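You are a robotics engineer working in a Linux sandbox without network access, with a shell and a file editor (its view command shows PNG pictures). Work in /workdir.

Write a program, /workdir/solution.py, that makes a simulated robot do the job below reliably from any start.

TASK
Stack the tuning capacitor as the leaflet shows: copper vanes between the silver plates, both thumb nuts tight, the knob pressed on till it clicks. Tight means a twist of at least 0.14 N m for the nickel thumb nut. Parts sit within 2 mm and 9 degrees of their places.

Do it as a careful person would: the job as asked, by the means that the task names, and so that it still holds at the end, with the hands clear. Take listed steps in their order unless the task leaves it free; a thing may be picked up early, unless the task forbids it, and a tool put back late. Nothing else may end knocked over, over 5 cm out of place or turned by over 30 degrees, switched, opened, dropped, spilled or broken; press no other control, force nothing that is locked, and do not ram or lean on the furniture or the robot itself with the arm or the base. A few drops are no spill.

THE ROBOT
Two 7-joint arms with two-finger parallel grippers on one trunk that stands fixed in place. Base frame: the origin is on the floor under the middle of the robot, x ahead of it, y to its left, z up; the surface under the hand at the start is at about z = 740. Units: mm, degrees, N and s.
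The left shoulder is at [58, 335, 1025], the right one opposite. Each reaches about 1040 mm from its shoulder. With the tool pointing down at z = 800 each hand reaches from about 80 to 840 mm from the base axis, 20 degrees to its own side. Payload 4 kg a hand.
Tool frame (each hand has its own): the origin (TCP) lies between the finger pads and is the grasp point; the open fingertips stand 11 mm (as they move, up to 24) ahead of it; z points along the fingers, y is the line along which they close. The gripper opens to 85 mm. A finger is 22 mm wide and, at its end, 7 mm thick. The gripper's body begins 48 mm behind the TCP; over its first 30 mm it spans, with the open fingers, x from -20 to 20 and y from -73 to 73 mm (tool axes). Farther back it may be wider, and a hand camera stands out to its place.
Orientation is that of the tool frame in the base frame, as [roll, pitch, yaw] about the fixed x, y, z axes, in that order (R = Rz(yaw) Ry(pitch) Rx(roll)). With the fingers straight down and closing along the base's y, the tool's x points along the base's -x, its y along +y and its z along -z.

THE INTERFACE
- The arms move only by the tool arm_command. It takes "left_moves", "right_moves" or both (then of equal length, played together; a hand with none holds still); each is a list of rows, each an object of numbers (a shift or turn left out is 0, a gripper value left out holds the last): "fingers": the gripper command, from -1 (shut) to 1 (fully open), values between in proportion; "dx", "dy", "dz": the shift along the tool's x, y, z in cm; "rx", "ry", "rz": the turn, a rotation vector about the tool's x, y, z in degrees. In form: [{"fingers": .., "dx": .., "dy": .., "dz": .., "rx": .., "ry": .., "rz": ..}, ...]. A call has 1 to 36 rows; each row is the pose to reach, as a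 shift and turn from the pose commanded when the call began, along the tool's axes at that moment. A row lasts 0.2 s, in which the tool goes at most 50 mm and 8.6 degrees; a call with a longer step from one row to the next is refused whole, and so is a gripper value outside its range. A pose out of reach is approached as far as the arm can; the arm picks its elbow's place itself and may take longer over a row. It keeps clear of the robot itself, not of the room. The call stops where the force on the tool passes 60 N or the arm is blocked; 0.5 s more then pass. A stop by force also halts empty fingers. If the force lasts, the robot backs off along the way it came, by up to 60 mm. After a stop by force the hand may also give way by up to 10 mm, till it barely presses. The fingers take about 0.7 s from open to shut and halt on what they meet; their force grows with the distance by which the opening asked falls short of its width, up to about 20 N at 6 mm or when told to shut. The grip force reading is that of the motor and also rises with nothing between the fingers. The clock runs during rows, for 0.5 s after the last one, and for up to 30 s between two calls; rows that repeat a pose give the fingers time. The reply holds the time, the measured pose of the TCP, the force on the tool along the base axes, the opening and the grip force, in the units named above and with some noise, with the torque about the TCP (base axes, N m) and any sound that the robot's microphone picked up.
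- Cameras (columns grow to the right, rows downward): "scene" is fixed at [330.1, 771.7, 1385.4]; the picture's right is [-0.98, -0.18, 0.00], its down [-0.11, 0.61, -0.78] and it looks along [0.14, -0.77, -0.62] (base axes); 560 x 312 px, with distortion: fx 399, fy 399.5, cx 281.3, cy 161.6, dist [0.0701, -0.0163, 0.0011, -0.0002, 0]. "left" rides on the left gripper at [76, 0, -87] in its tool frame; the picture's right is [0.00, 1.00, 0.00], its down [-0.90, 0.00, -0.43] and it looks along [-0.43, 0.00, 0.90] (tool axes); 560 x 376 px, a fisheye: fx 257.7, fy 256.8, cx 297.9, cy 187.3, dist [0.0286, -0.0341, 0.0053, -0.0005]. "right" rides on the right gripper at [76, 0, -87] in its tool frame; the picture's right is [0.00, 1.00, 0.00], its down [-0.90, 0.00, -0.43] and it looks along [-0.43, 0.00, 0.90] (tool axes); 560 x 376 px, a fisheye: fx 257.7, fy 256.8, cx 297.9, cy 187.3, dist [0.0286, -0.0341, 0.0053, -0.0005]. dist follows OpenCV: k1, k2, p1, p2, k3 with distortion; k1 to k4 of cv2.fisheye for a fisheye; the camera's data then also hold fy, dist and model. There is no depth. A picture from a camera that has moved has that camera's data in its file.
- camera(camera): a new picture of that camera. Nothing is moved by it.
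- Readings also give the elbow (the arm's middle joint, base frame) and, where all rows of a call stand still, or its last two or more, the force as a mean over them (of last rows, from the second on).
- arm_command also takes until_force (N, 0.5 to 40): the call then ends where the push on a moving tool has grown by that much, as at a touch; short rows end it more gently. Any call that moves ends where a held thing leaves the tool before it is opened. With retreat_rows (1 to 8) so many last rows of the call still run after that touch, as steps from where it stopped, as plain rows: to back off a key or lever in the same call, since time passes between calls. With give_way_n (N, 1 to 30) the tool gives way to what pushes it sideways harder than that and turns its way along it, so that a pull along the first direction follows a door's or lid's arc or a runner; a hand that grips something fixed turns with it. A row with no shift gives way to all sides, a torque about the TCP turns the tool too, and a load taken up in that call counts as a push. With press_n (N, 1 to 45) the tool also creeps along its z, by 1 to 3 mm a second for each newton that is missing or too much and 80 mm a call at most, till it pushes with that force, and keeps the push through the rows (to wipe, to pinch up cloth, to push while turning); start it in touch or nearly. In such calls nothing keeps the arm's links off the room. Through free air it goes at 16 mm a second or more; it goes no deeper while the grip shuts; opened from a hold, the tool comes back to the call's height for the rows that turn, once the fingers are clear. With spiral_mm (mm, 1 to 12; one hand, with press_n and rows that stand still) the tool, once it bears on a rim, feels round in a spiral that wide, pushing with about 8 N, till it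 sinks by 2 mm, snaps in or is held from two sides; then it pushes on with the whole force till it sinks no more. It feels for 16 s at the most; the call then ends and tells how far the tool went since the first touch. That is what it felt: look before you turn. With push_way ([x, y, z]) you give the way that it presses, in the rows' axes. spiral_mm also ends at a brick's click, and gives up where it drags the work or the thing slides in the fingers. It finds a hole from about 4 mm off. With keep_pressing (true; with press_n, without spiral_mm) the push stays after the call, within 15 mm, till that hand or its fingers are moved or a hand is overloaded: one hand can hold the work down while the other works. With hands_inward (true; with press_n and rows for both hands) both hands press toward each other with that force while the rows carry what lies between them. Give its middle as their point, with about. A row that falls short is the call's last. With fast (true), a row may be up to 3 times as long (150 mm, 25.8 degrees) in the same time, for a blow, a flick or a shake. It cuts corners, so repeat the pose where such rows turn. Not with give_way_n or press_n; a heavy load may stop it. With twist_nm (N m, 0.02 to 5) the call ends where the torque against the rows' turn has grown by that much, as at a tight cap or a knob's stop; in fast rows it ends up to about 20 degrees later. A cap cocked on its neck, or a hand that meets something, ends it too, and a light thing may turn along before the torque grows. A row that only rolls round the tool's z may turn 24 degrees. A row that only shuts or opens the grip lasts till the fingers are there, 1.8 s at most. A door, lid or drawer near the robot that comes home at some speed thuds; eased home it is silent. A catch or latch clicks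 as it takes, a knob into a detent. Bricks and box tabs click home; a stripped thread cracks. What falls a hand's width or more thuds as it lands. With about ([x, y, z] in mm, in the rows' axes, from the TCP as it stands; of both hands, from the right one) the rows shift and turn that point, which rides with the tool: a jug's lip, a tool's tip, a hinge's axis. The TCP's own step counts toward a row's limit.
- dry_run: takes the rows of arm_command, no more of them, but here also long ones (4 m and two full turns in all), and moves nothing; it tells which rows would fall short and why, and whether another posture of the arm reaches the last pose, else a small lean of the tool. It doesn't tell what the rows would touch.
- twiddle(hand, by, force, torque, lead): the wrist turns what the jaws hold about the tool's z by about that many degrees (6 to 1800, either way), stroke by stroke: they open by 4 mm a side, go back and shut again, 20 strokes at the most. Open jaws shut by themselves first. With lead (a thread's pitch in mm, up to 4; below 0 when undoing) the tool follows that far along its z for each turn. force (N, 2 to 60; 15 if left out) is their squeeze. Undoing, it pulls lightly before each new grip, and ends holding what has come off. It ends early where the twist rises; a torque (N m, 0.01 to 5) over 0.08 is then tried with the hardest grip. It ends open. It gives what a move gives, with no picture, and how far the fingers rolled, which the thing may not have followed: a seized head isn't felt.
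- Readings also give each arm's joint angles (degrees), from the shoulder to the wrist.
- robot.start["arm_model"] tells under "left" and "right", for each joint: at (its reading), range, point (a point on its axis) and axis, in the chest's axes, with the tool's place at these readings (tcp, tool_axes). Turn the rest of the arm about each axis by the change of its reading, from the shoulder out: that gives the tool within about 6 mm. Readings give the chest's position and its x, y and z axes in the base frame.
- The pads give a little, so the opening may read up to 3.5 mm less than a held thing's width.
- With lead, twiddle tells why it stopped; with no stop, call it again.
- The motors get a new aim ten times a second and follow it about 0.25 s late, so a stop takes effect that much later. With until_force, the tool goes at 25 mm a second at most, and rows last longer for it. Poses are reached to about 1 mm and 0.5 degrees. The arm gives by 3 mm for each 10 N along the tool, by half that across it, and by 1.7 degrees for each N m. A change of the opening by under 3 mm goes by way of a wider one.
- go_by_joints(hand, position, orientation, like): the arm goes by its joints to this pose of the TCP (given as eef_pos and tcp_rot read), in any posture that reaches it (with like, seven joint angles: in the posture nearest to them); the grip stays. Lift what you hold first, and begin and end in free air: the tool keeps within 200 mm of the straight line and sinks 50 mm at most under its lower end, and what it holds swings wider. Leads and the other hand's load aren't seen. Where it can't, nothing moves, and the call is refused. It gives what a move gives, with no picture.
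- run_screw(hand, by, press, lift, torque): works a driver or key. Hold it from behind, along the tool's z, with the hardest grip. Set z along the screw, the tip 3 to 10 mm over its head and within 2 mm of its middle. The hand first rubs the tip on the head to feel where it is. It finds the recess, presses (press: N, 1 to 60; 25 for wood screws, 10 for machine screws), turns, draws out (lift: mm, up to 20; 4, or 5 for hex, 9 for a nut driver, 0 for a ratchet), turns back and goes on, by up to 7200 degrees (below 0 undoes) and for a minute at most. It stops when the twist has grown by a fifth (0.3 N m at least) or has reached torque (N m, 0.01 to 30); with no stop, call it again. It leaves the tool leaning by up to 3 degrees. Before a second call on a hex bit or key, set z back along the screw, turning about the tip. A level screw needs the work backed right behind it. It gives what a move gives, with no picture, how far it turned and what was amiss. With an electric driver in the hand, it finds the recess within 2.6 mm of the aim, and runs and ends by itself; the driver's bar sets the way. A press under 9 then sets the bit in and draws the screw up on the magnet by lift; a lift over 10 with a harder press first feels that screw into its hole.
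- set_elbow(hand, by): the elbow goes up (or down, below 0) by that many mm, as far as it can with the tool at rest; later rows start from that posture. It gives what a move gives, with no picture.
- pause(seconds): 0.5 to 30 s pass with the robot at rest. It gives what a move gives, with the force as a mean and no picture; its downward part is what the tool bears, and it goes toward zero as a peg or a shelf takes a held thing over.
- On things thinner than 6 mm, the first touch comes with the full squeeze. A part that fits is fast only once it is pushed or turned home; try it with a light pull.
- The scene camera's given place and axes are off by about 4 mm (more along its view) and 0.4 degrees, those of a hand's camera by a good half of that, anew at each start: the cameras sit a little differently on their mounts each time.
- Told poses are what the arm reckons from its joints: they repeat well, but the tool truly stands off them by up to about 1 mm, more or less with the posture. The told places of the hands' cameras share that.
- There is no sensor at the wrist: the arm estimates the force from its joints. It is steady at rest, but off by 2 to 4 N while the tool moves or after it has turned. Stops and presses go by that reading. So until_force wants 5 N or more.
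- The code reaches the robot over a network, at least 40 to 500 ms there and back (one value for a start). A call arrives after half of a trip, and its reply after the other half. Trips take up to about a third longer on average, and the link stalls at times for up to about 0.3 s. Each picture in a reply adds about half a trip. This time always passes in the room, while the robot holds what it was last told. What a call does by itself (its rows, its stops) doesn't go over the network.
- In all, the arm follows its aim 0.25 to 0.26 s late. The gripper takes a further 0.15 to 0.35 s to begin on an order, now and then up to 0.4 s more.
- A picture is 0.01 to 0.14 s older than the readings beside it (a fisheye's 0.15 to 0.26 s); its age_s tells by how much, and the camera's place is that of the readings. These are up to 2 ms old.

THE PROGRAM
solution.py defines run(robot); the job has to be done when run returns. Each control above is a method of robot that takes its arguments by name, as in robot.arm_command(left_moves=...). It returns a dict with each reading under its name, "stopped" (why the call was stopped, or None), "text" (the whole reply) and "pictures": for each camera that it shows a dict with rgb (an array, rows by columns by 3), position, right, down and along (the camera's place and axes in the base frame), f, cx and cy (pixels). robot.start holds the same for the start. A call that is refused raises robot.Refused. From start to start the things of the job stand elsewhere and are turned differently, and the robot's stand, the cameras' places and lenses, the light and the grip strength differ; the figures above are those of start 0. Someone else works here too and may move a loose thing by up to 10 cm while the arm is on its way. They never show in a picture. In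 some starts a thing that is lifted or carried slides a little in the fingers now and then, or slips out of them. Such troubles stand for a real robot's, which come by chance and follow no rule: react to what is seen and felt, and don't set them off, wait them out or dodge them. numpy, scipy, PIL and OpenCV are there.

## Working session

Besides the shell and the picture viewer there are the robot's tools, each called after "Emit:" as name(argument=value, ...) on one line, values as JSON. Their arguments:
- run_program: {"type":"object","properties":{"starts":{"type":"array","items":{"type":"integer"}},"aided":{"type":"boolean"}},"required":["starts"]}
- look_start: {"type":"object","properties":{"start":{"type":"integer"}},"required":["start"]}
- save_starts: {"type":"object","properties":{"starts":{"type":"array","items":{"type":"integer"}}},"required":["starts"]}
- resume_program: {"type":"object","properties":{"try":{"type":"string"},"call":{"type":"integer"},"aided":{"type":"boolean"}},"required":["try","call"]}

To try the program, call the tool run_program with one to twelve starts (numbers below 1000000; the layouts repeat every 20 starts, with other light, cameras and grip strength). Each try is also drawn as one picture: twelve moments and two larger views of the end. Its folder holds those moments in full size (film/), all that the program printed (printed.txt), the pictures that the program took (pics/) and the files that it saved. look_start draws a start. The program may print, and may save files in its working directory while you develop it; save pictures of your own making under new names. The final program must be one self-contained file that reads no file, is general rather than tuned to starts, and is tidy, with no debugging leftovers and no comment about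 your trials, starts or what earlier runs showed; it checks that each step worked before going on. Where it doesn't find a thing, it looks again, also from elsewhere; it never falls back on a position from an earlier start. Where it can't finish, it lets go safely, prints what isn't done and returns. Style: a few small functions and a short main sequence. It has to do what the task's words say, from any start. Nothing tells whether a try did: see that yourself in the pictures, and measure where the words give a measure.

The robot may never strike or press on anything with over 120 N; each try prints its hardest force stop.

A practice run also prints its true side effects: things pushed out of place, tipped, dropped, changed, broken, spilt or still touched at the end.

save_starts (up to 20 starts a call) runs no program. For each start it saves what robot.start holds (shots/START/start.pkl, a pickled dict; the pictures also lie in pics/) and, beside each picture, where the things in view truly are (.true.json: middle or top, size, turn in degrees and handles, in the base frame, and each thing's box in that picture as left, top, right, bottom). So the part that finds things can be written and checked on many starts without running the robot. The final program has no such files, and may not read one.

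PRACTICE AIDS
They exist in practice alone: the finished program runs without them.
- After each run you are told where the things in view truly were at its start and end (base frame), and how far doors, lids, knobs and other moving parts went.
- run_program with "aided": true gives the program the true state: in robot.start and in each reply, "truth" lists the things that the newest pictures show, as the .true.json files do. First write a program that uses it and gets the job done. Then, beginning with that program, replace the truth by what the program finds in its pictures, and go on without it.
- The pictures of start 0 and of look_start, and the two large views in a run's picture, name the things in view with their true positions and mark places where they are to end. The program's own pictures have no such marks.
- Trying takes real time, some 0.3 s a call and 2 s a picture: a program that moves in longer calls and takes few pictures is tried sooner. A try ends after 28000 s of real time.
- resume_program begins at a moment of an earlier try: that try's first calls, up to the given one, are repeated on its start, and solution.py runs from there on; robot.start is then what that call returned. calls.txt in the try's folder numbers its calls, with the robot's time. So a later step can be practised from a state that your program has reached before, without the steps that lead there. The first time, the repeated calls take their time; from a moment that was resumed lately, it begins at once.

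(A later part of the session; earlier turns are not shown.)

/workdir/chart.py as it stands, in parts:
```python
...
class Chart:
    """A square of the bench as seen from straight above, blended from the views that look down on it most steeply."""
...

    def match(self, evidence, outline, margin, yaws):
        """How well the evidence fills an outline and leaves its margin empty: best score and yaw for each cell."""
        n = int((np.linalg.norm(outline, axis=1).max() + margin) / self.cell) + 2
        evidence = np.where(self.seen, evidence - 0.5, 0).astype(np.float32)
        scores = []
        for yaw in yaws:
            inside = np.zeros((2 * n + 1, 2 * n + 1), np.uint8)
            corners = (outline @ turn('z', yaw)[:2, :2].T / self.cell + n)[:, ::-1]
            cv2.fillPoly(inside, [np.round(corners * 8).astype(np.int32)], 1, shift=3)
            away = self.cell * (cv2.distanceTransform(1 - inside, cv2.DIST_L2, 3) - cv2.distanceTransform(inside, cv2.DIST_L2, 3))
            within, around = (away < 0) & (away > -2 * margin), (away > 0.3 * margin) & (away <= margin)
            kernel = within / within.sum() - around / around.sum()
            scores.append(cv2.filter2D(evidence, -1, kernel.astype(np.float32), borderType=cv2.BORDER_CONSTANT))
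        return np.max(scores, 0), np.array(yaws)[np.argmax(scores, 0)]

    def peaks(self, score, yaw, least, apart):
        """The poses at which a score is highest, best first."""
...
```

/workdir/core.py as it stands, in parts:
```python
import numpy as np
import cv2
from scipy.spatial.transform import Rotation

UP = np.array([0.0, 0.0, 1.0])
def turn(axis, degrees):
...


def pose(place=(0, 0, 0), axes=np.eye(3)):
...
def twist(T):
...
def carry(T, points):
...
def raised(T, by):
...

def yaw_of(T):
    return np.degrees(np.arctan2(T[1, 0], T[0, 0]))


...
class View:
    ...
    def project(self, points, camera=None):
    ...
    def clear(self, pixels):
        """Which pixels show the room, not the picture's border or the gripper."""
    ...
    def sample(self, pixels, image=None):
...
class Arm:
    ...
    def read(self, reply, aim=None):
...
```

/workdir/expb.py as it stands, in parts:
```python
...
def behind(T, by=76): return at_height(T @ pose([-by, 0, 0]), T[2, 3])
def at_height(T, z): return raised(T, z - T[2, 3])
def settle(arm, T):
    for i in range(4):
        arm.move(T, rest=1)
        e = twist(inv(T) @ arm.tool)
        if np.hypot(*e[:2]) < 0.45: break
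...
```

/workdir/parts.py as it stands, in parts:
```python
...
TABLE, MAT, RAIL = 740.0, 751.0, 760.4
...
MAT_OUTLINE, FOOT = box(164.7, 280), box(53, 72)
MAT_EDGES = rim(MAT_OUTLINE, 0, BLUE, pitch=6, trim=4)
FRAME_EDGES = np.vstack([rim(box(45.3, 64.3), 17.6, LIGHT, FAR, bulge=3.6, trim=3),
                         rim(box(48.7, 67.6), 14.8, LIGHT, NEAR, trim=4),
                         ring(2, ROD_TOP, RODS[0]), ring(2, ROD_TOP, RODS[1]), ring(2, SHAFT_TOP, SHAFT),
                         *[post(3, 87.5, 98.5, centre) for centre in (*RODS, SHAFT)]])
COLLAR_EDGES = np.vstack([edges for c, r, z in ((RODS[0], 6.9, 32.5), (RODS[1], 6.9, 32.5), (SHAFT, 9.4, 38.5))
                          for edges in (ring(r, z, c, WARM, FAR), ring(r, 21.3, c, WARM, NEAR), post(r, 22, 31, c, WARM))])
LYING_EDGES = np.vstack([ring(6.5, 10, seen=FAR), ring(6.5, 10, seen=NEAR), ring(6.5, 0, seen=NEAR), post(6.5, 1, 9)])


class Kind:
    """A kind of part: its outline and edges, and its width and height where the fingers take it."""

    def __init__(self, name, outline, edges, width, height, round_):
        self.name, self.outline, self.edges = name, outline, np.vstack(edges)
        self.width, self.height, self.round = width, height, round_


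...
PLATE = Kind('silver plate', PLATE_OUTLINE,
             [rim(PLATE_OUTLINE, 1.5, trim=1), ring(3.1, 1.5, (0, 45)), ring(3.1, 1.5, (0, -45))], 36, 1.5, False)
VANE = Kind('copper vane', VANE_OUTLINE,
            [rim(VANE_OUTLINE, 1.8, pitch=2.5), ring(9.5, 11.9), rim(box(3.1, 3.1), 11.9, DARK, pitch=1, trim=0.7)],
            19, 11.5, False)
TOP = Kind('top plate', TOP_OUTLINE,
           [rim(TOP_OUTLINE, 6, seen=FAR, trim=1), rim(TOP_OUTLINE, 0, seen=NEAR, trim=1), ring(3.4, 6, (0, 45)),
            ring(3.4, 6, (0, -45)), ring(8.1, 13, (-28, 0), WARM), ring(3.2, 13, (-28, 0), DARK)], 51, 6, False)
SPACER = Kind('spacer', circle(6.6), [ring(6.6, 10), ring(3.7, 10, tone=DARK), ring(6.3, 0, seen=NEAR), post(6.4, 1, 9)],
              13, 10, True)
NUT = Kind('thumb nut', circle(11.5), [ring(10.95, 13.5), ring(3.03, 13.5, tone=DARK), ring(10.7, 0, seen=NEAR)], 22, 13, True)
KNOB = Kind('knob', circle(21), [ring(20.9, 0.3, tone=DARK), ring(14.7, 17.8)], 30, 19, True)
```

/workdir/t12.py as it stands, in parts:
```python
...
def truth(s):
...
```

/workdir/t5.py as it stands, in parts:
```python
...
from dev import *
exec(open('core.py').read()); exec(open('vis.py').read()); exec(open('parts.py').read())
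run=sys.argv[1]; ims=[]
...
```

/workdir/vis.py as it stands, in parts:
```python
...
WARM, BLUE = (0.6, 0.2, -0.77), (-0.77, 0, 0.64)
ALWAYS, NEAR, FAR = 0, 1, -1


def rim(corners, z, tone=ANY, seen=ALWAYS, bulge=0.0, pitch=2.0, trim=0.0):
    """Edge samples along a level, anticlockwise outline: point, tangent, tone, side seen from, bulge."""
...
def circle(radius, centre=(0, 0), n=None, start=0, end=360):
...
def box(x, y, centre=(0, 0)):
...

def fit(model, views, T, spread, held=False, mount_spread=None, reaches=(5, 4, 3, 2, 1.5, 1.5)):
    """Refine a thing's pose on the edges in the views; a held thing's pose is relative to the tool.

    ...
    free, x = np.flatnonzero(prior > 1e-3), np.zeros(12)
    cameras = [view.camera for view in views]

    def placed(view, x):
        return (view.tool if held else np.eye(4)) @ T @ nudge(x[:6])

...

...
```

View /workdir/v/p1.png

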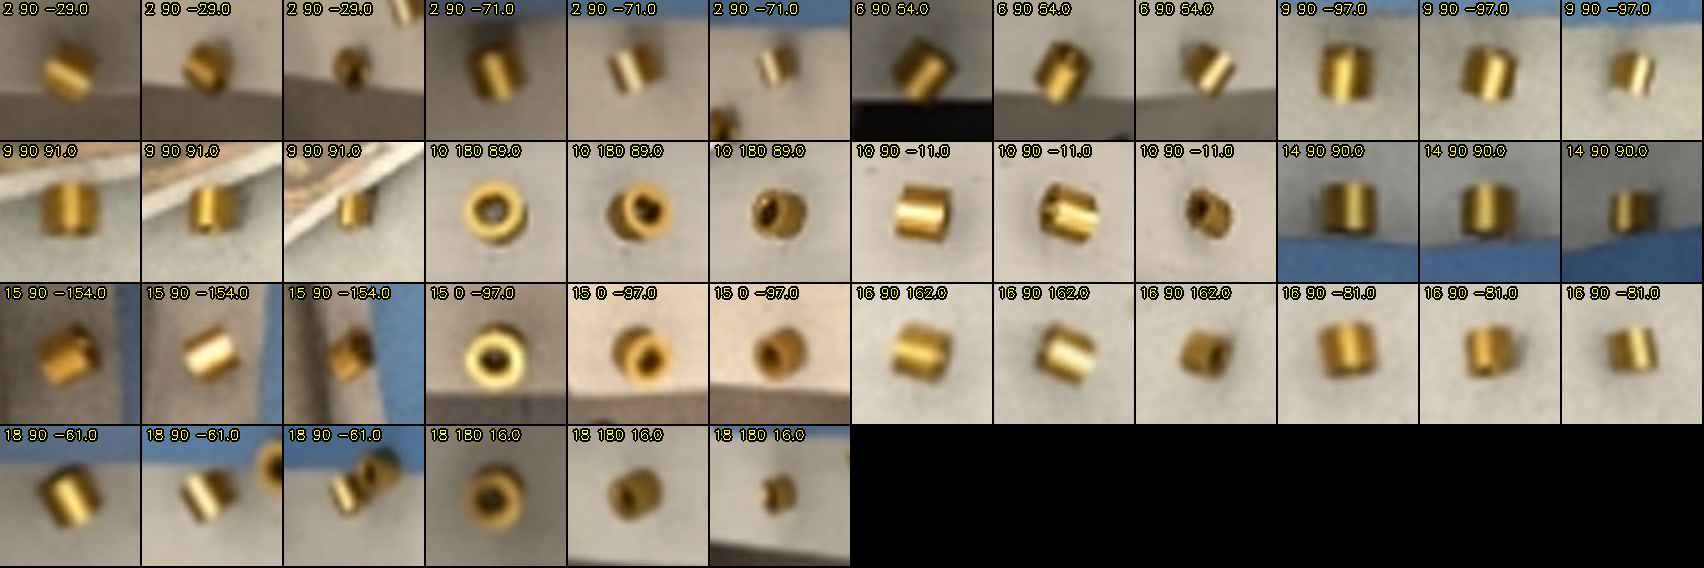

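```bash
cd /workdir && python - <<'E'
s=open('parts.py').read()
s=s[:s.index('LYING_EDGES')]+s[s.index('\n\nclass Kind'):]
s+='''LYING = Kind('spacer', box(5.2, 6.6),
             [[x, 0, 6.5, way, 0, 0, *WARM, ALWAYS, 6.5] for x in np.linspace(-4, 4, 7) for way in (1, -1)]
             + [[5.1 * way, 6.5 * s, 6.5 + 6.5 * c, 0, way * c, -way * s, *WARM, ALWAYS, 0]
                for c, s in circle(1, n=9, start=-55, end=55) for way in (1, -1)], 13, 13, False)
'''
open('parts.py','w').write(s)
E
cat > find.py <<'E'


# ---------------------------------------------------------------- finding the things

Part = namedtuple('Part', 'kind pose')


def ramp(value, low, high):
    return np.clip((value - low) / (high - low), 0, 1)


def beyond(outline, T, places):
    """How far places lie outside a convex outline that stands at a pose (below 0: inside)."""
    corners = carry(T, np.c_[outline, np.zeros(len(outline))])[:, :2]
    sides = np.roll(corners, -1, 0) - corners
    normals = sides[:, ::-1] * (1, -1) / np.linalg.norm(sides, axis=1)[:, None]
    return np.max(places @ normals.T - np.sum(corners * normals, 1), -1)


def nearest(views, T, count=3):
    """The views that show a place from closest by."""
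    shown = [view for view in views if view.clear(view.project(T[None, :3, 3]))[0]]
    return sorted(shown, key=lambda view: np.linalg.norm(view.camera[:3, 3] - T[:3, 3]))[:count]


def spread(kind, shift, rise=0.0, tilt=0.0):
    return [shift, shift, rise, tilt, tilt, 0 if kind.round else 3 * shift if kind is LYING else shift]


def hollow(view, P):
    """How much darker the middle of an upright spacer's top is than its rim."""
    points = np.c_[np.r_[circle(1.5, n=12), circle(5.2, n=12)], np.full(24, SPACER.height)]
    light = view.sample(view.project(carry(P, points))[None])[0].mean(1)
    return 1 - light[:12].mean() / np.percentile(light[12:], 30)


def gleam(views, P):
    """The direction of the gleam that runs along a lying spacer."""
    patch = Chart(views, P[:2, 3], 4, P[2, 3] + 11, 0.5)
    gx, gy = np.gradient(patch.light)
    inside = np.linalg.norm(patch.places - P[:2, 3], axis=2) <= 3.6
    return np.degrees(np.angle(np.sum((gx + 1j * gy)[inside] ** 2))) / 2 + 90


def examine(kind, views, guess, levels):
    """Fit a part near a guess, standing on one of the levels or else askew: (part, share of its edges seen)."""
    views = nearest(views, guess)
    if not views:
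        return None, 0
    tries = [fit(kind.edges, views, at_height(guess, z), spread(kind, 4), reaches=WIDE) for z in levels]
    P, share = max(tries, key=lambda t: t[1])
    if kind is SPACER and hollow(views[0], P) < 0.2:
        kind, turned = LYING, turn('z', gleam(views[:2], guess @ pose(levels[0] * UP)))
        tries = [fit(kind.edges, views, pose([*guess[:2, 3], z], turned), spread(kind, 3), reaches=WIDE) for z in levels]
        P, share = max(tries, key=lambda t: t[1])
    elif not kind.round:
        askew, better = fit(kind.edges, views, P, spread(kind, 4, 8, 10), reaches=WIDE)
        if better > share + 0.1:
            P, share = askew, better
    return Part(kind, P), share


class Scene:
    """What a set of views shows: the mat, the frame, the loose parts and how high things stand."""

    def __init__(self, views, mat, frame=None):
        self.views = views
        self.mat = fit(MAT_EDGES, views, mat, [6, 6, 0, 0, 0, 2], reaches=(10, 8) + WIDE)[0]
        self.chart = chart = Chart(views, self.mat[:2, 3], 400, MAT + 5)
        self.off_mat = beyond(MAT_OUTLINE, self.mat, chart.places)
        on_mat, on_table = self.off_mat < -1, (self.off_mat > 6) & (self.off_mat < 22)
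        blue, white = np.median(chart.blue[on_mat & chart.seen]), np.median(chart.blue[on_table & chart.seen])
        self.brass = ramp(white - chart.blue, 0.05, 0.12)
        self.thing = np.where(on_mat, ramp((blue - chart.blue) / (blue - white), 0.4, 0.7), self.brass)
        self.light = chart.light / np.median(chart.light[on_mat & chart.seen])
        self.frame = self.find_frame(frame)

    def find_frame(self, known):
        guesses = [] if known is None else [known]
        for T, _ in self.chart.peaks(*self.chart.match(self.thing, FOOT, 10, range(0, 180, 4)), 0.4, 60):
            guesses += [at_height(T, MAT) @ pose(axes=turn('z', yaw)) for yaw in (0, 180)]
        model = np.vstack([FRAME_EDGES, COLLAR_EDGES])
        tries = [fit(model, nearest(self.views, T, 4), T, [5, 5, 0, 0, 0, 3], reaches=WIDE) for T in guesses[:5]]
        F, share = max(tries, key=lambda t: t[1], default=(None, 0))
        log('frame', [round(t[1], 2) for t in tries])
        return F if share > 0.35 else None

    def find_parts(self):
        chart, thing, bright = self.chart, self.thing, ramp(self.light, 1.15, 1.45)
        free = (self.off_mat < 90) & (beyond(FOOT, self.frame, chart.places) > 0)
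        self.parts = []
        for kind, evidence, margin in ((PLATE, thing * bright, 8), (VANE, thing * np.maximum(bright, self.brass), 8),
                                       (TOP, thing * (1 - bright), 8), (KNOB, ramp(self.light, 0.8, 0.55), 8),
                                       (NUT, thing, 8), (SPACER, thing, 7)):
            score, yaw = chart.match(evidence, kind.outline, margin, [0] if kind.round else range(0, 360, 5))
            for guess, k in chart.peaks(score * free, yaw, 0.4, kind.width):
                if not free[chart.index(guess[:2, 3])]:
                    continue
                off = self.off_mat[chart.index(guess[:2, 3])]
                levels = [RAIL, MAT] if kind in (PLATE, TOP) else [MAT] * int(off < 4) + [TABLE] * int(off > -4)
                part, share = examine(kind, self.views, guess, levels)
                log(kind.name, part.kind is LYING, twist(part.pose), round(k, 2), round(share, 2), round(hollow(nearest(self.views, guess)[0], part.pose), 2) if kind is SPACER else '')
                if share > 0.55:
                    self.parts.append(part)
                    free &= beyond(part.kind.outline, part.pose, chart.places) > 3
E
python - <<'E'
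s=open('/workdir/core.py').read()
s=s.replace("import numpy as np\nimport cv2\n","from collections import namedtuple\n\nimport cv2\nimport numpy as np\n")
s=s.replace("def yaw_of","def at_height(T, z):\n    return raised(T, z - T[2, 3])\n\n\ndef yaw_of")
open('/workdir/core.py','w').write(s)
s=open('/workdir/vis.py').read()
s=s.replace("ALWAYS, NEAR, FAR = 0, 1, -1\n","ALWAYS, NEAR, FAR = 0, 1, -1\nWIDE, NARROW = (6, 5, 4, 3, 2, 1.5), (3, 2, 1.5, 1.5)\n").replace("reaches=(5, 4, 3, 2, 1.5, 1.5)","reaches=NARROW")
s=s.replace("    cameras = [view.camera for view in views]\n","    cameras = [view.camera for view in views]\n    if not views:\n        return T, 0.0\n")
open('/workdir/vis.py','w').write(s)
s=open('/workdir/chart.py').read()
s=s.replace("    def match(",'''    def index(self, places):
        cells = np.round((np.asarray(places)[..., :2] - self.corner) / self.cell).astype(int)
        return tuple(np.moveaxis(np.clip(cells, 0, len(self.places) - 1), -1, 0))

    def match(''')
open('/workdir/chart.py','w').write(s)
E
cat > t13.py <<'E'
from t12 import *
import t12
rows=[]
def log(*a): rows.append(a)
t12.log=log
C={0:(435,85),6:(485,85),7:(435,35),9:(541,137),10:(535,35),11:(428,42),12:(435,35),14:(485,135),15:(435,35),16:(485,85),17:(435,-15),18:(635,85)}
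for s in map(int,sys.argv[1:]):
    rows.clear(); vs=views(s); t=time.time()
    sc=Scene(vs,pose([*(np.array(C.get(s,(435,85)))+[4,-3]),MAT])); t1=time.time(); sc.find_parts()
    print(s,'t',round(t1-t,1),round(time.time()-t1,1),twist(sc.frame)[[0,1,5]],rows[0],[sum(p.kind is k for p in sc.parts) for k in (PLATE,VANE,TOP,KNOB,NUT,SPACER,LYING)])
    by={}
    for r in rows[1:]:
        if r[4]>0.55 and not r[1] and abs(r[2][3])+abs(r[2][4])<.01: by.setdefault(r[0],[]).append(r[3:])
        else: print('    ',*r)
    print('    min',{k:np.min([[x for x in q if x!=''] for q in v],0).tolist() for k,v in by.items()})
    e=[]
    for t in truth(s):
        if t['name']=='brass spacer':
            p=min((p for p in sc.parts if p.kind in (SPACER,LYING)),key=lambda p:np.linalg.norm(p.pose[:2,3]-t['centre'][:2]))
            d=carry(p.pose,[0,0,p.kind.height/2])-t['centre']
            if np.abs(d).max()>1.2 or (t['tilt']==90)!=(p.kind is LYING) or t['tilt']==90: print('    truth',t['centre'],t['tilt'],d,p.kind is LYING,round((yaw_of(p.pose)-t['yaw'])%180-90))
E
python t13.py 2 3 6 9 10 13 14 15 16 18
```

```text
2 t 2.9 13.2 [455.97  85.01  -0.12] ('frame', [0.69, 0.42, 0.19, 0.21, 0.3]) [4, 3, 1, 1, 2, 6, 1]
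     silver plate False [ 410.52 -107.99  751.      0.      0.      0.59] 0.54 0.2 
     silver plate False [ 321.84 -131.08  751.      0.      0.     -2.4 ] 0.53 0.16 
     copper vane False [680.85 418.5  740.     0.     0.    52.04] 0.51 0.29 
     copper vane False [654.92 450.42 740.     0.     0.    33.57] 0.48 0.21 
     copper vane False [513.76 298.54 751.     0.     0.    -6.12] 0.48 0.28 
     copper vane False [ 656.31 -274.26  740.      0.      0.     -0.3 ] 0.48 0.27 
     copper vane False [ 685.77 -241.8   740.      0.      0.    -85.32] 0.44 0.34 
     copper vane False [447.29 293.05 751.     0.     0.    -4.91] 0.43 0.21 
     copper vane False [ 692.17 -275.79  740.      0.      0.    130.2 ] 0.43 0.21 
     copper vane False [302.35 292.75 751.     0.     0.    -6.25] 0.42 0.23 
     copper vane False [446.08 265.05 751.     0.     0.     9.47] 0.42 0.23 
     top plate False [676.61 456.78 751.     0.     0.    32.15] 0.5 0.29 
     top plate False [ 654.6  -278.12  760.4     0.      0.    179.92] 0.43 0.36 
     knob False [ 292.99 -232.61  740.      0.      0.      0.  ] 0.46 0.27 
     thumb nut False [517.14 -51.57 751.     0.     0.     0.  ] 0.51 0.2 
     thumb nut False [458.44 180.79 751.     0.     0.     0.  ] 0.5 0.23 
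     thumb nut False [536.51 -23.51 751.     0.     0.     0.  ] 0.5 0.17 
     thumb nut False [568.83 -14.61 751.     0.     0.     0.  ] 0.49 0.17 
     thumb nut False [ 657.48 -243.14  740.      0.      0.      0.  ] 0.46 0.46 
     thumb nut False [543.03  46.07 751.     0.     0.     0.  ] 0.46 0.16 
     thumb nut False [239.47 -68.96 740.     0.     0.     0.  ] 0.41 0.32 
     spacer False [237.38 316.11 740.     0.     0.     0.  ] 0.93 0.5 0.28
     spacer True [259.25 270.88 740.     0.     0.    23.27] 0.92 0.51 0.23
     spacer True [536.5   55.36 751.     0.     0.   178.14] 0.75 0.29 -0.27
     spacer True [536.31 119.13 751.     0.     0.   179.99] 0.7 0.44 -0.22
     spacer True [302.8  252.14 751.     0.     0.   177.26] 0.62 0.53 -0.15
     spacer True [ 302.94  303.75  751.     -0.     -0.   -178.47] 0.59 0.56 -0.14
     spacer True [370.75 251.48 751.     0.     0.   177.79] 0.57 0.33 -0.33
     spacer True [502.77 256.14 751.     0.     0.     1.5 ] 0.57 0.18 -0.69
     spacer True [500.88 307.66 751.     0.     0.   177.45] 0.57 0.23 -0.61
     spacer True [362.82 308.22 751.     0.     0.     0.07] 0.57 0.16 -0.34
     spacer True [429.95 256.   751.     0.     0.     0.41] 0.56 0.16 -0.59
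     spacer True [431.7  307.92 751.     0.     0.   178.91] 0.56 0.15 -0.4
     spacer True [348.89 256.23 751.     0.     0.    -0.11] 0.52 0.26 -0.24
     spacer True [348.86 308.23 751.     0.     0.     0.41] 0.51 0.23 -0.2
     spacer True [550.93  50.43 751.     0.     0.     0.54] 0.5 0.23 -0.17
     spacer True [665.7  324.6  740.     0.     0.    69.09] 0.47 0.12 0.0
     spacer True [ 417.81  251.36  751.     -0.     -0.   -179.8 ] 0.45 0.36 -0.27
     spacer True [ 655.9  -239.6   740.      0.      0.     32.59] 0.43 0.0 0.13
     spacer True [441.08 252.96 751.     0.     0.    94.62] 0.43 0.39 -0.81
     spacer True [488.95 255.79 751.     0.     0.     0.55] 0.41 0.25 -0.59
     spacer True [418.12 308.2  751.     0.     0.    -0.79] 0.41 0.23 -0.2
    min {'silver plate': [0.74, 0.99], 'copper vane': [0.93, 0.94], 'top plate': [0.79, 0.94], 'knob': [0.95, 0.78], 'thumb nut': [0.77, 0.82], 'spacer': [0.9, 0.79, 0.6700000166893005]}
    truth [234.0, 320.0, 746.0] 90 [ 68.94 -16.25  11.5 ] True -59
    truth [257.0, 274.0, 746.0] 90 [45.94 29.75 11.5 ] True -17
3 t 2.0 12.0 [456.05  85.     0.04] ('frame', [0.84, 0.45, 0.33, 0.33]) [1, 3, 1, 1, 1, 8, 2]
     silver plate False [ 410.12 -109.1   751.      0.      0.     -0.97] 0.54 0.28 
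     copper vane False [678.67 420.99 740.     0.     0.    51.05] 0.51 0.52 
     copper vane False [655.46 450.64 740.     0.     0.    35.13] 0.5 0.36 
     copper vane False [ 656.97 -271.83  740.      0.      0.     -2.96] 0.47 0.42 
     copper vane False [ 686.6  -241.73  740.      0.      0.    -86.78] 0.44 0.43 
     copper vane False [ 687.86 -272.61  740.      0.      0.    128.21] 0.43 0.37 
     top plate False [ 668.52  431.21  751.     -0.     -0.   -134.28] 0.51 0.39 
     top plate False [ 655.62 -278.96  760.4     0.      0.    179.68] 0.44 0.46 
     knob False [ 288.68 -234.33  740.      0.      0.      0.  ] 0.47 0.36 
     knob False [499.99 283.05 751.     0.     0.     0.  ] 0.45 0.29 
     knob False [516.9  103.25 751.     0.     0.     0.  ] 0.44 0.23 
     knob False [ 507.13 -174.19  751.      0.      0.      0.  ] 0.43 0.3 
     knob False [494.97 331.87 751.     0.     0.     0.  ] 0.4 0.31 
     thumb nut False [449.06 183.31 751.     0.     0.     0.  ] 0.47 0.36 
     thumb nut False [ 659.05 -243.97  740.      0.      0.      0.  ] 0.47 0.48 
     thumb nut False [296.29   5.64 751.     0.     0.     0.  ] 0.45 0.32 
     thumb nut False [507.2 -13.5 751.    0.    0.    0. ] 0.44 0.33 
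     thumb nut False [534.61 172.45 751.     0.     0.     0.  ] 0.41 0.38 
     thumb nut False [541.95 -46.11 751.     0.     0.     0.  ] 0.4 0.32 
     thumb nut False [236.59 -52.87 740.     0.     0.     0.  ] 0.4 0.37 
     spacer True [302.61 251.64 751.     0.     0.     1.21] 0.71 0.63 -0.17
     spacer True [302.72 303.78 751.     0.     0.     2.81] 0.7 0.65 -0.22
     spacer True [512.45 251.81 751.     0.     0.    -1.73] 0.63 0.47 -0.12
     spacer True [371.23 303.74 751.     0.     0.   178.43] 0.62 0.37 -0.45
     spacer True [371.53 251.8  751.     0.     0.     1.11] 0.62 0.38 -0.21
     spacer True [349.05 251.68 751.     0.     0.    -0.52] 0.6 0.33 -0.21
     spacer True [418.91 251.62 751.     0.     0.   179.89] 0.58 0.38 -0.26
     spacer True [418.31 303.78 751.     0.     0.   178.77] 0.58 0.38 -0.28
     spacer True [348.17 303.82 751.     0.     0.    -0.26] 0.58 0.37 -0.14
     spacer True [432.37 303.98 751.     0.     0.    -0.79] 0.57 0.27 -0.46
     spacer True [499.53 303.86 751.     0.     0.   179.05] 0.56 0.3 -0.47
     spacer True [432.76 251.69 751.     0.     0.     0.65] 0.56 0.26 -0.37
     spacer True [ 488.06  303.91  751.     -0.     -0.   -179.86] 0.56 0.39 -0.48
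     spacer True [488.62 251.68 751.     0.     0.   179.16] 0.55 0.42 -0.29
     spacer True [441.72 304.42 751.     0.     0.    88.29] 0.52 0.39 -0.56
     spacer True [358.35 -29.99 751.     0.     0.    61.  ] 0.5 0.27 -0.2
     spacer True [513.56 304.56 751.     0.     0.    91.16] 0.49 0.25 -0.35
     spacer True [442.86 251.93 751.     0.     0.     7.7 ] 0.48 0.36 -0.47
     spacer True [537.8   52.09 751.     0.     0.   120.12] 0.47 0.3 -0.19
     spacer True [537.88 116.58 751.     0.     0.    60.93] 0.47 0.35 -0.33
     spacer True [559.33 304.76 751.     0.     0.    90.53] 0.45 0.34 -0.07
     spacer True [559.61 253.33 751.     0.     0.    90.22] 0.45 0.35 -0.03
     spacer True [ 656.47 -239.75  740.      0.      0.     41.22] 0.43 0.01 0.07
    min {'silver plate': [0.44, 0.95], 'copper vane': [0.71, 0.89], 'top plate': [0.69, 0.92], 'knob': [0.98, 0.8], 'thumb nut': [0.4, 0.85], 'spacer': [0.84, 0.87, 0.6200000047683716]}
6 t 2.1 11.8 [505.83  85.05   0.11] ('frame', [0.69, 0.4, 0.12, 0.12, 0.16]) [4, 3, 1, 1, 2, 7, 1]
     silver plate False [ 460.23 -108.36  751.      0.      0.      1.17] 0.55 0.17 
     silver plate False [ 371.78 -108.4   751.      0.      0.      0.77] 0.53 0.16 
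     copper vane False [354.02 266.61 751.     0.     0.     7.67] 0.51 0.3 
     copper vane False [729.18 422.25 740.     0.     0.    51.96] 0.51 0.33 
     copper vane False [706.53 449.45 740.     0.     0.    36.32] 0.49 0.21 
     copper vane False [354.82 300.74 748.11   6.26 -16.59 -13.82] 0.48 0.36 
     copper vane False [497.03 265.47 751.     0.     0.    11.49] 0.47 0.25 
     copper vane False [563.97 266.73 751.     0.     0.    -9.51] 0.47 0.19 
     copper vane False [ 707.47 -273.47  740.      0.      0.     -2.73] 0.47 0.2 
     copper vane False [564.14 300.08 751.     0.     0.     8.74] 0.46 0.27 
     copper vane False [497.1  293.94 751.     0.     0.    -4.78] 0.46 0.26 
     copper vane False [ 734.56 -241.78  740.      0.      0.    -84.1 ] 0.44 0.33 
     copper vane False [424.18 261.18 751.     0.     0.    -8.9 ] 0.44 0.25 
     copper vane False [424.25 293.65 751.     0.     0.     7.29] 0.43 0.26 
     copper vane False [ 747.87 -273.6   725.45   14.2   -23.23  127.48] 0.43 0.3 
     copper vane False [606.72 277.52 751.     0.     0.   168.96] 0.43 0.2 
     top plate False [ 714.01  427.72  760.4    -0.     -0.   -133.95] 0.52 0.29 
     top plate False [ 708.78 -281.96  751.     -0.     -0.   -179.82] 0.44 0.34 
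     knob False [255.91 193.28 740.     0.     0.     0.  ] 0.5 0.14 
     knob False [ 340.65 -235.4   740.      0.      0.      0.  ] 0.45 0.21 
     knob False [544.86 331.93 751.     0.     0.     0.  ] 0.45 0.19 
     knob False [549.85 283.7  751.     0.     0.     0.  ] 0.41 0.23 
     thumb nut False [602.93   2.02 751.     0.     0.     0.  ] 0.52 0.22 
     thumb nut False [415.67  17.17 751.     0.     0.     0.  ] 0.52 0.21 
     thumb nut False [427.3  192.93 751.     0.     0.     0.  ] 0.5 0.21 
     thumb nut False [643.35 173.31 751.     0.     0.     0.  ] 0.47 0.25 
     thumb nut False [312.21 -80.23 740.     0.     0.     0.  ] 0.46 0.35 
     thumb nut False [ 708.94 -243.53  740.      0.      0.      0.  ] 0.46 0.41 
     thumb nut False [ 311.02 -154.49  740.      0.      0.      0.  ] 0.42 0.39 
     spacer True [286.52  71.03 740.     0.     0.   141.18] 0.93 0.52 0.1
     spacer True [410.09 304.04 751.     0.     0.     0.65] 0.58 0.24 -0.39
     spacer True [413.71 256.51 751.     0.     0.   179.48] 0.58 0.19 -0.32
     spacer True [479.74 304.03 751.     0.     0.   179.24] 0.58 0.25 -0.48
     spacer True [ 553.07  252.08  751.     -0.     -0.   -179.93] 0.57 0.25 -0.32
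     spacer True [479.08 256.43 751.     0.     0.     0.43] 0.55 0.22 -0.48
     spacer True [550.34 304.3  751.     0.     0.   179.36] 0.55 0.28 -0.38
     spacer True [352.99 251.75 751.     0.     0.   176.54] 0.51 0.57 -0.18
     spacer True [588.29  52.32 751.     0.     0.   119.47] 0.49 0.27 -0.22
     spacer True [353.9  304.73 751.     0.     0.   100.26] 0.48 0.35 -0.23
     spacer True [588.54 116.85 751.     0.     0.    52.4 ] 0.46 0.3 -0.22
     spacer True [398.46 256.45 751.     0.     0.    -0.5 ] 0.45 0.23 -0.21
     spacer True [734.74 198.   740.     0.     0.    63.94] 0.45 0.09 -0.03
     spacer True [ 706.33 -239.57  740.      0.      0.     44.86] 0.43 0.0 0.1
     spacer True [539.26 252.01 751.     0.     0.     2.29] 0.4 0.39 -0.5
    min {'silver plate': [0.92, 0.97], 'copper vane': [0.95, 0.95], 'top plate': [0.82, 0.97], 'knob': [0.87, 0.78], 'thumb nut': [0.94, 0.81], 'spacer': [0.94, 0.88, 0.5899999737739563]}
    truth [285.0, 69.0, 746.0] 90 [130.94 -45.75  10.  ] False 36
9 t 2.1 12.5 [560.68 138.04  -0.51] ('frame', [0.8, 0.41, 0.22, 0.25, 0.17]) [4, 3, 1, 1, 2, 6, 1]
     silver plate False [514.32 -54.9  751.     0.     0.    -0.03] 0.54 0.27 
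     silver plate False [410.01 -70.6  751.     0.     0.   117.06] 0.49 0.33 
     copper vane False [409.71 320.19 751.     0.     0.     7.14] 0.51 0.36 
     copper vane False [781.01 469.89 740.     0.     0.    52.06] 0.5 0.41 
     copper vane False [755.84 500.4  740.     0.     0.    35.06] 0.49 0.35 
     copper vane False [411.22 354.95 748.9    5.72 -15.11 -13.39] 0.48 0.46 
     copper vane False [ 757.82 -221.78  740.      0.      0.     -4.25] 0.48 0.39 
     copper vane False [620.3  318.4  751.     0.     0.     7.66] 0.47 0.33 
     copper vane False [621.18 351.22 751.     0.     0.    -6.14] 0.46 0.35 
     copper vane False [ 791.99 -191.19  739.27   17.68   16.63  -84.17] 0.44 0.47 
     copper vane False [ 787.81 -220.19  740.      0.      0.    130.26] 0.43 0.37 
     copper vane False [553.09 320.16 751.     0.     0.    12.08] 0.42 0.32 
     copper vane False [481.55 319.83 751.     0.     0.     4.49] 0.42 0.34 
     copper vane False [481.21 347.23 751.     0.     0.     9.01] 0.41 0.32 
     copper vane False [ 659.85  337.77  751.     -0.     -0.   -176.75] 0.41 0.38 
     top plate False [ 764.98  477.2   760.4    -0.     -0.   -134.8 ] 0.53 0.39 
     top plate False [ 755.67 -232.62  760.4    -0.     -0.   -179.99] 0.43 0.43 
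     knob False [602.89 384.55 751.     0.     0.     0.  ] 0.45 0.29 
     knob False [606.85 335.25 751.     0.     0.     0.  ] 0.45 0.29 
     knob False [ 382.08 -183.45  740.      0.      0.      0.  ] 0.4 0.32 
     thumb nut False [569.16 231.55 751.     0.     0.     0.  ] 0.49 0.35 
     thumb nut False [501.04  20.54 751.     0.     0.     0.  ] 0.47 0.31 
     thumb nut False [ 758.89 -192.85  740.      0.      0.      0.  ] 0.46 0.54 
     thumb nut False [696.37 288.82 751.     0.     0.     0.  ] 0.44 0.35 
     thumb nut False [439.6  169.72 751.     0.     0.     0.  ] 0.4 0.34 
     spacer True [745.31 341.43 740.     0.     0.   179.35] 0.89 0.69 -0.74
     spacer True [360.22  28.26 740.     0.     0.   169.29] 0.87 0.53 -1.65
     spacer True [470.07 310.48 751.     0.     0.    -0.06] 0.57 0.21 -0.22
     spacer True [538.69 357.08 751.     0.     0.   178.91] 0.57 0.28 -0.52
     spacer True [537.21 305.16 751.     0.     0.   178.86] 0.56 0.25 -0.48
     spacer True [ 463.64  357.87  751.     -0.     -0.   -179.8 ] 0.56 0.26 -0.31
     spacer True [ 605.93  309.1   751.     -0.     -0.   -179.83] 0.56 0.12 -0.53
     spacer True [608.05 356.68 751.     0.     0.   179.49] 0.55 0.23 -0.37
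     spacer True [410.61 358.9  751.     0.     0.    95.03] 0.51 0.4 -0.09
     spacer True [409.93 307.79 751.     0.     0.    95.89] 0.51 0.38 -0.2
     spacer True [642.17 105.61 751.     0.     0.   118.22] 0.49 0.41 -0.24
     spacer True [642.66 168.84 751.     0.     0.    63.8 ] 0.47 0.35 -0.3
     spacer True [478.06 357.8  751.     0.     0.   179.11] 0.47 0.36 -0.47
     spacer True [755.92 368.65 740.     0.     0.    75.14] 0.46 0.15 0.06
     spacer True [455.1  310.4  751.     0.     0.   179.63] 0.46 0.31 -0.19
     spacer True [ 757.19 -188.6   740.      0.      0.     33.25] 0.44 0.0 0.15
    min {'silver plate': [0.86, 0.99], 'copper vane': [0.91, 0.92], 'top plate': [0.75, 0.91], 'knob': [0.9, 0.77], 'thumb nut': [0.78, 0.81], 'spacer': [0.53, 0.89, 0.6200000047683716]}
    truth [360.0, 28.0, 746.0] 90 [ -3.55 132.89  -1.  ] False 7
    truth [746.0, 341.0, 746.0] 90 [-0.69  0.43  0.5 ] True -2
10 t 2.2 13.3 [555.86  35.01  -0.04] ('frame', [0.81, 0.38, 0.14, 0.14, 0.18]) [4, 3, 1, 1, 3, 7, 1]
     silver plate False [ 407.32 -143.32  751.     -0.     -0.   -177.64] 0.54 0.23 
     silver plate False [ 510.56 -158.31  751.      0.      0.      1.16] 0.54 0.18 
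     silver plate False [ 612.77 -180.33  751.      0.      0.     22.34] 0.41 0.22 
< truncated lines 188-283 >
...1]
     silver plate False [460.23 -58.63 751.     0.     0.     1.14] 0.56 0.22 
     silver plate False [371.62 -58.48 751.     0.     0.     1.06] 0.53 0.18 
     copper vane False [729.25 472.7  740.     0.     0.    52.27] 0.51 0.35 
     copper vane False [353.56 316.46 751.     0.     0.     8.86] 0.5 0.29 
     copper vane False [707.18 499.19 740.     0.     0.    35.76] 0.49 0.23 
     copper vane False [354.11 350.43 749.12   5.69 -15.   -12.23] 0.49 0.38 
     copper vane False [563.62 316.97 751.     0.     0.    -9.79] 0.48 0.23 
     copper vane False [497.17 316.48 751.     0.     0.     4.45] 0.47 0.34 
     copper vane False [ 707.67 -222.63  740.      0.      0.     -1.66] 0.47 0.24 
     copper vane False [564.1  349.17 751.     0.     0.     8.5 ] 0.46 0.28 
     copper vane False [497.54 342.98 751.     0.     0.    -5.42] 0.46 0.29 
     copper vane False [ 736.14 -191.57  740.      0.      0.    -84.77] 0.44 0.31 
     copper vane False [ 604.96  331.96  751.     -0.     -0.   -179.1 ] 0.43 0.25 
     copper vane False [ 748.23 -222.25  724.34   14.99  -24.21  126.77] 0.42 0.33 
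     copper vane False [424.2  310.42 751.     0.     0.    -8.02] 0.42 0.3 
     copper vane False [466.4  322.7  751.     0.     0.   169.94] 0.42 0.2 
     copper vane False [424.25 348.98 751.     0.     0.     9.32] 0.41 0.26 
     top plate False [ 719.8   480.38  751.     -0.     -0.   -132.75] 0.52 0.3 
     top plate False [ 708.86 -231.62  751.      0.      0.    179.75] 0.43 0.36 
     knob False [ 343.57 -185.29  740.      0.      0.      0.  ] 0.48 0.24 
     knob False [545.11 381.61 751.     0.     0.     0.  ] 0.44 0.2 
     knob False [549.9  332.98 751.     0.     0.     0.  ] 0.41 0.27 
     thumb nut False [325.4  334.87 751.     0.     0.     0.  ] 0.54 0.28 
     thumb nut False [521.7  245.07 751.     0.     0.     0.  ] 0.54 0.22 
     thumb nut False [589.66  47.08 751.     0.     0.     0.  ] 0.52 0.21 
     thumb nut False [321.69 -69.08 751.     0.     0.     0.  ] 0.52 0.23 
     thumb nut False [626.05 274.02 751.     0.     0.     0.  ] 0.49 0.22 
     thumb nut False [616.85 -68.68 751.     0.     0.     0.  ] 0.48 0.26 
     thumb nut False [ 709.16 -193.34  740.      0.      0.      0.  ] 0.46 0.4 
     spacer True [656.71 236.23 740.     0.     0.   179.06] 0.84 0.56 -1.5
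     spacer True [552.59 301.93 751.     0.     0.     0.67] 0.57 0.23 -0.33
     spacer True [413.27 301.62 751.     0.     0.   178.82] 0.57 0.22 -0.23
     spacer True [479.86 353.9  751.     0.     0.   178.52] 0.57 0.26 -0.61
     spacer True [481.02 301.7  751.     0.     0.    -0.13] 0.57 0.26 -0.41
     spacer True [408.39 353.7  751.     0.     0.    -0.04] 0.57 0.25 -0.35
     spacer True [ 550.57  353.98  751.     -0.     -0.   -179.98] 0.57 0.23 -0.54
     spacer True [352.66 301.6  751.     0.     0.   179.88] 0.49 0.49 -0.17
     spacer True [587.63 104.37 751.     0.     0.   136.27] 0.48 0.29 -0.12
     spacer True [353.58 354.11 751.     0.     0.    88.25] 0.48 0.4 -0.11
     spacer True [587.39 164.5  751.     0.     0.    17.82] 0.48 0.34 -0.13
     spacer True [ 706.4  -189.98  740.      0.      0.     35.06] 0.44 0.0 0.09
     spacer True [698.83 286.29 740.     0.     0.    80.51] 0.44 0.06 0.07
     spacer True [398.75 301.56 751.     0.     0.     0.41] 0.43 0.34 -0.26
     spacer True [ 421.18  353.82  751.     -0.     -0.   -179.79] 0.4 0.34 -0.49
    min {'silver plate': [0.93, 0.99], 'copper vane': [0.94, 0.93], 'top plate': [0.74, 0.97], 'knob': [0.96, 0.79], 'thumb nut': [0.95, 0.84], 'spacer': [0.9, 0.84, 0.75]}
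    truth [657.0, 236.0, 746.0] 90 [-0.29  0.23  0.5 ] True -1
15 t 2.0 12.5 [455.9   35.04  -0.06] ('frame', [0.83, 0.42, 0.32, 0.31, 0.2]) [4, 3, 1, 1, 2, 6, 3]
     silver plate False [ 410.96 -179.35  760.4     0.      0.      0.47] 0.55 0.24 
     silver plate False [ 322.31 -158.31  751.      0.      0.      1.63] 0.5 0.25 
     copper vane False [678.3  370.69 740.     0.     0.    50.64] 0.51 0.48 
     copper vane False [656.94 397.9  740.     0.     0.    36.21] 0.49 0.32 
     copper vane False [ 657.26 -322.58  740.      0.      0.     -1.7 ] 0.47 0.35 
     copper vane False [ 682.91 -291.52  740.      0.      0.    -83.82] 0.44 0.41 
     copper vane False [ 696.91 -323.17  723.94   16.28  -23.88  126.8 ] 0.43 0.38 
     copper vane False [513.37 247.99 751.     0.     0.    -6.45] 0.42 0.33 
     top plate False [676.77 407.52 751.     0.     0.    32.7 ] 0.53 0.38 
     top plate False [ 658.77 -331.29  751.      0.      0.    179.81] 0.43 0.42 
     knob False [ 290.04 -284.66  740.      0.      0.      0.  ] 0.48 0.29 
     knob False [494.91 281.38 751.     0.     0.     0.  ] 0.48 0.22 
     knob False [500.1  232.64 751.     0.     0.     0.  ] 0.46 0.27 
     thumb nut False [ 558.6  -155.77  751.      0.      0.      0.  ] 0.47 0.34 
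     thumb nut False [543.33 130.05 751.     0.     0.     0.  ] 0.46 0.23 
     thumb nut False [ 658.84 -292.97  740.      0.      0.      0.  ] 0.46 0.52 
     thumb nut False [483.83 323.37 740.     0.     0.     0.  ] 0.45 0.52 
     thumb nut False [367.81 318.49 751.     0.     0.     0.  ] 0.44 0.37 
     spacer True [480.23 327.9  740.     0.     0.   110.84] 0.79 0.6 -0.46
     spacer True [ 302.49  201.6   751.     -0.     -0.   -176.41] 0.65 0.63 -0.1
     spacer True [302.29 253.96 751.     0.     0.    17.95] 0.63 0.57 -0.13
     spacer True [363.55 206.18 751.     0.     0.    -1.52] 0.57 0.22 -0.28
     spacer True [430.06 253.71 751.     0.     0.   179.38] 0.57 0.28 -0.47
     spacer True [371.11 253.69 751.     0.     0.   177.55] 0.56 0.36 -0.4
     spacer True [353.28 253.74 751.     0.     0.     1.34] 0.56 0.27 -0.34
     spacer True [499.62 201.72 751.     0.     0.     0.62] 0.56 0.25 -0.36
     spacer True [431.4  206.18 751.     0.     0.     0.81] 0.56 0.22 -0.44
     spacer True [348.12 201.61 751.     0.     0.   179.67] 0.55 0.35 -0.15
     spacer True [ 499.69  253.62  751.     -0.     -0.   -179.67] 0.55 0.27 -0.45
     spacer True [417.69 201.47 751.     0.     0.   179.01] 0.5 0.37 -0.2
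     spacer True [538.29   2.9  751.     0.     0.   125.57] 0.49 0.23 -0.25
     spacer True [417.49 253.77 751.     0.     0.   178.17] 0.48 0.35 -0.29
     spacer True [538.47  67.93 751.     0.     0.    54.68] 0.48 0.28 -0.4
     spacer True [511.75 201.96 751.     0.     0.    12.15] 0.46 0.39 -0.16
     spacer True [440.4  253.73 751.     0.     0.   178.46] 0.45 0.34 -0.36
     spacer True [489.45 203.   751.     0.     0.    92.82] 0.44 0.39 -0.45
     spacer True [ 656.34 -289.88  740.      0.      0.     37.58] 0.43 0.0 0.13
     spacer True [552.35 203.39 751.     0.     0.    88.66] 0.4 0.34 -0.42
    min {'silver plate': [0.6, 1.0], 'copper vane': [0.89, 0.93], 'top plate': [0.81, 0.93], 'knob': [0.95, 0.79], 'thumb nut': [0.49, 0.84], 'spacer': [0.75, 0.83, 0.47999998927116394]}
    truth [479.0, 328.0, 746.0] 90 [ 1.23 -0.1   0.5 ] True -5
    truth [236.0, -152.0, 745.0] 0 [  1.99 231.57   0.  ] False 63
16 t 2.3 14.1 [423.   104.    81.82] ('frame', [0.8, 0.45, 0.23, 0.23, 0.2]) [4, 3, 1, 1, 2, 6, 2]
     silver plate False [ 460.   -131.36  751.      0.      0.     -1.66] 0.55 0.23 
     silver plate False [ 372.32 -131.08  751.      0.      0.     -1.65] 0.53 0.23 
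     silver plate False [ 377.02  -88.75  751.     -0.     -0.   -161.94] 0.4 0.29 
     copper vane False [353.46 266.35 751.     0.     0.     7.59] 0.51 0.35 
     copper vane False [354.69 299.67 749.57   4.21 -14.86 -12.64] 0.51 0.4 
     copper vane False [728.5 420.8 740.    0.    0.   50.8] 0.51 0.41 
     copper vane False [706.8  448.04 740.     0.     0.    36.69] 0.49 0.27 
     copper vane False [564.07 266.15 751.     0.     0.    -7.36] 0.47 0.27 
     copper vane False [564.31 299.23 751.     0.     0.     8.11] 0.46 0.33 
     copper vane False [ 708.3  -274.5   740.      0.      0.     -0.92] 0.46 0.3 
     copper vane False [424.2  265.86 751.     0.     0.    -7.65] 0.44 0.31 
     copper vane False [ 733.74 -241.27  740.      0.      0.    -84.53] 0.44 0.39 
     copper vane False [496.31 265.59 751.     0.     0.     8.29] 0.44 0.32 
     copper vane False [424.51 298.8  751.     0.     0.     4.63] 0.44 0.32 
     copper vane False [ 741.17 -271.78  740.      0.      0.    130.66] 0.43 0.23 
     copper vane False [496.61 293.77 751.     0.     0.    -7.62] 0.42 0.29 
     copper vane False [606.68 275.93 751.     0.     0.   167.42] 0.41 0.31 
     copper vane False [ 466.5   287.74  751.     -0.     -0.   -171.87] 0.4 0.26 
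     copper vane False [ 713.01 -255.04  740.      0.      0.    -14.59] 0.4 0.36 
     top plate False [ 718.83  430.36  751.     -0.     -0.   -134.06] 0.53 0.35 
     top plate False [ 709.53 -282.49  751.     -0.     -0.   -179.92] 0.44 0.4 
     knob False [550.65 282.78 751.     0.     0.     0.  ] 0.54 0.25 
     knob False [ 341.26 -233.2   740.      0.      0.      0.  ] 0.49 0.32 
     knob False [545.   331.75 751.     0.     0.     0.  ] 0.43 0.22 
     knob False [556.78  84.36 751.     0.     0.     0.  ] 0.42 0.13 
     thumb nut False [519.34 180.08 751.     0.     0.     0.  ] 0.5 0.31 
     thumb nut False [569.91 198.3  751.     0.     0.     0.  ] 0.48 0.26 
     thumb nut False [290.11 168.93 740.     0.     0.     0.  ] 0.47 0.38 
     thumb nut False [ 709.35 -243.3   740.      0.      0.      0.  ] 0.46 0.51 
     thumb nut False [575.17 -27.21 751.     0.     0.     0.  ] 0.45 0.29 
     thumb nut False [318.08 164.9  740.     0.     0.     0.  ] 0.45 0.32 
     thumb nut False [290.78 -55.37 740.     0.     0.     0.  ] 0.4 0.38 
     spacer True [690.79  80.69 740.     0.     0.     9.54] 0.89 0.6 -0.63
     spacer True [679.11 163.47 740.     0.     0.    68.98] 0.85 0.46 -0.65
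     spacer True [553.44 303.96 751.     0.     0.   178.46] 0.57 0.28 -0.48
     spacer True [552.7  256.39 751.     0.     0.   178.67] 0.57 0.22 -0.59
     spacer True [413.26 251.68 751.     0.     0.   179.36] 0.57 0.25 -0.21
     spacer True [481.44 303.9  751.     0.     0.   179.31] 0.56 0.27 -0.59
     spacer True [482.62 251.8  751.     0.     0.     0.43] 0.56 0.27 -0.48
     spacer True [410.44 303.75 751.     0.     0.     0.02] 0.56 0.26 -0.32
     spacer True [ 352.65  251.54  751.     -0.     -0.   -179.64] 0.52 0.59 -0.15
     spacer True [587.77  54.26 751.     0.     0.   123.69] 0.51 0.35 -0.2
     spacer True [352.73 304.07 751.     0.     0.    24.3 ] 0.5 0.41 -0.2
     spacer True [587.72 116.22 751.     0.     0.    55.84] 0.47 0.26 -0.21
     spacer True [733.23 265.43 740.     0.     0.    68.96] 0.46 0.07 -0.02
     spacer True [398.95 251.68 751.     0.     0.   179.16] 0.44 0.36 -0.13
     spacer True [ 707.56 -238.99  740.      0.      0.     38.1 ] 0.43 0.02 0.17
     spacer True [539.44 256.25 751.     0.     0.     2.1 ] 0.4 0.33 -0.52
    min {'silver plate': [0.89, 0.92], 'copper vane': [0.93, 0.91], 'top plate': [0.75, 0.93], 'knob': [0.93, 0.76], 'thumb nut': [0.87, 0.82], 'spacer': [0.92, 0.81, 0.6299999952316284]}
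    truth [680.0, 164.0, 746.0] 90 [ 10.79 -83.31   0.5 ] True -62
    truth [691.0, 80.0, 746.0] 90 [-0.21  0.69  0.5 ] True 1
18 t 2.3 13.5 [525.    91.03 -72.87] ('frame', [0.4, 0.71, 0.2, 0.21, 0.19]) [4, 3, 1, 1, 2, 7, 0]
     silver plate False [ 609.58 -107.98  751.      0.      0.      2.15] 0.54 0.17 
     silver plate False [ 522.46 -130.81  751.      0.      0.      0.02] 0.53 0.19 
     silver plate False [ 715.73 -120.95  751.     -0.     -0.   -152.11] 0.41 0.25 
     copper vane False [503.4  266.22 751.     0.     0.     8.58] 0.54 0.3 
     copper vane False [502.28 296.76 751.     0.     0.    -7.87] 0.53 0.27 
     copper vane False [879.25 422.83 740.     0.     0.    53.45] 0.51 0.29 
     copper vane False [854.49 451.7  740.     0.     0.    34.23] 0.49 0.24 
     copper vane False [713.38 265.84 751.     0.     0.    -8.51] 0.49 0.2 
     copper vane False [ 856.99 -274.04  740.      0.      0.     -1.87] 0.47 0.23 
     copper vane False [714.2  299.62 751.     0.     0.    -5.05] 0.46 0.3 
     copper vane False [645.84 265.81 751.     0.     0.     8.67] 0.43 0.25 
     copper vane False [574.17 267.49 751.     0.     0.    -7.03] 0.43 0.27 
     copper vane False [ 898.79 -273.01  720.45   17.21  -28.95  127.39] 0.43 0.35 
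     copper vane False [573.95 293.99 751.     0.     0.     6.27] 0.42 0.28 
     copper vane False [ 872.   -244.64  735.7    17.43   17.96  -79.64] 0.42 0.45 
     copper vane False [646.32 293.98 751.     0.     0.    -7.71] 0.41 0.24 
     copper vane False [616.05 273.83 751.     0.     0.   169.61] 0.41 0.2 
     copper vane False [756.31 287.16 751.     0.     0.   179.45] 0.41 0.22 
     top plate False [876.05 458.74 751.     0.     0.    32.33] 0.52 0.3 
     top plate False [ 858.46 -281.75  751.      0.      0.    179.9 ] 0.43 0.38 
     knob False [ 491.38 -234.95  740.      0.      0.      0.  ] 0.49 0.25 
     knob False [700.06 283.44 751.     0.     0.     0.  ] 0.46 0.25 
     knob False [694.91 332.01 751.     0.     0.     0.  ] 0.4 0.2 
     thumb nut False [638.29 176.89 751.     0.     0.     0.  ] 0.49 0.24 
     thumb nut False [773.22 190.32 751.     0.     0.     0.  ] 0.49 0.18 
     thumb nut False [734.96 -51.88 751.     0.     0.     0.  ] 0.46 0.2 
     thumb nut False [ 858.37 -243.03  740.      0.      0.      0.  ] 0.46 0.44 
     thumb nut False [447.91 319.24 740.     0.     0.     0.  ] 0.41 0.23 
     thumb nut False [469.17 231.49 751.     0.     0.     0.  ] 0.41 0.3 
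     spacer False [465.78 257.08 740.     0.     0.     0.  ] 0.84 0.45 0.28
     spacer True [561.88 304.26 751.     0.     0.     0.7 ] 0.57 0.24 -0.42
     spacer True [630.34 252.05 751.     0.     0.     0.02] 0.57 0.24 -0.48
     spacer True [631.25 304.25 751.     0.     0.    -0.25] 0.57 0.27 -0.46
     spacer True [563.   256.72 751.     0.     0.   179.04] 0.57 0.17 -0.21
     spacer True [700.95 252.05 751.     0.     0.     1.12] 0.56 0.23 -0.29
     spacer True [701.07 304.29 751.     0.     0.   179.42] 0.56 0.28 -0.41
     spacer True [503.5  253.74 751.     0.     0.    99.37] 0.52 0.33 -0.11
     spacer True [886.24 274.29 740.     0.     0.    62.24] 0.51 0.11 0.02
     spacer True [503.36 304.42 751.     0.     0.    88.11] 0.49 0.4 -0.11
     spacer True [737.5   54.07 751.     0.     0.   122.41] 0.48 0.35 -0.19
     spacer True [737.74 116.98 751.     0.     0.    51.52] 0.47 0.32 -0.13
     spacer True [ 856.15 -239.47  740.      0.      0.     41.15] 0.42 0.0 0.12
     spacer True [548.54 252.21 751.     0.     0.     1.8 ] 0.42 0.41 -0.22
    min {'silver plate': [0.89, 0.93], 'copper vane': [0.95, 0.91], 'top plate': [0.68, 0.92], 'knob': [0.83, 0.76], 'thumb nut': [0.85, 0.84], 'spacer': [0.49, 0.8, 0.5799999833106995]}
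    truth [462.0, 260.0, 746.0] 90 [ 11.1  -29.49  10.  ] False -29
```

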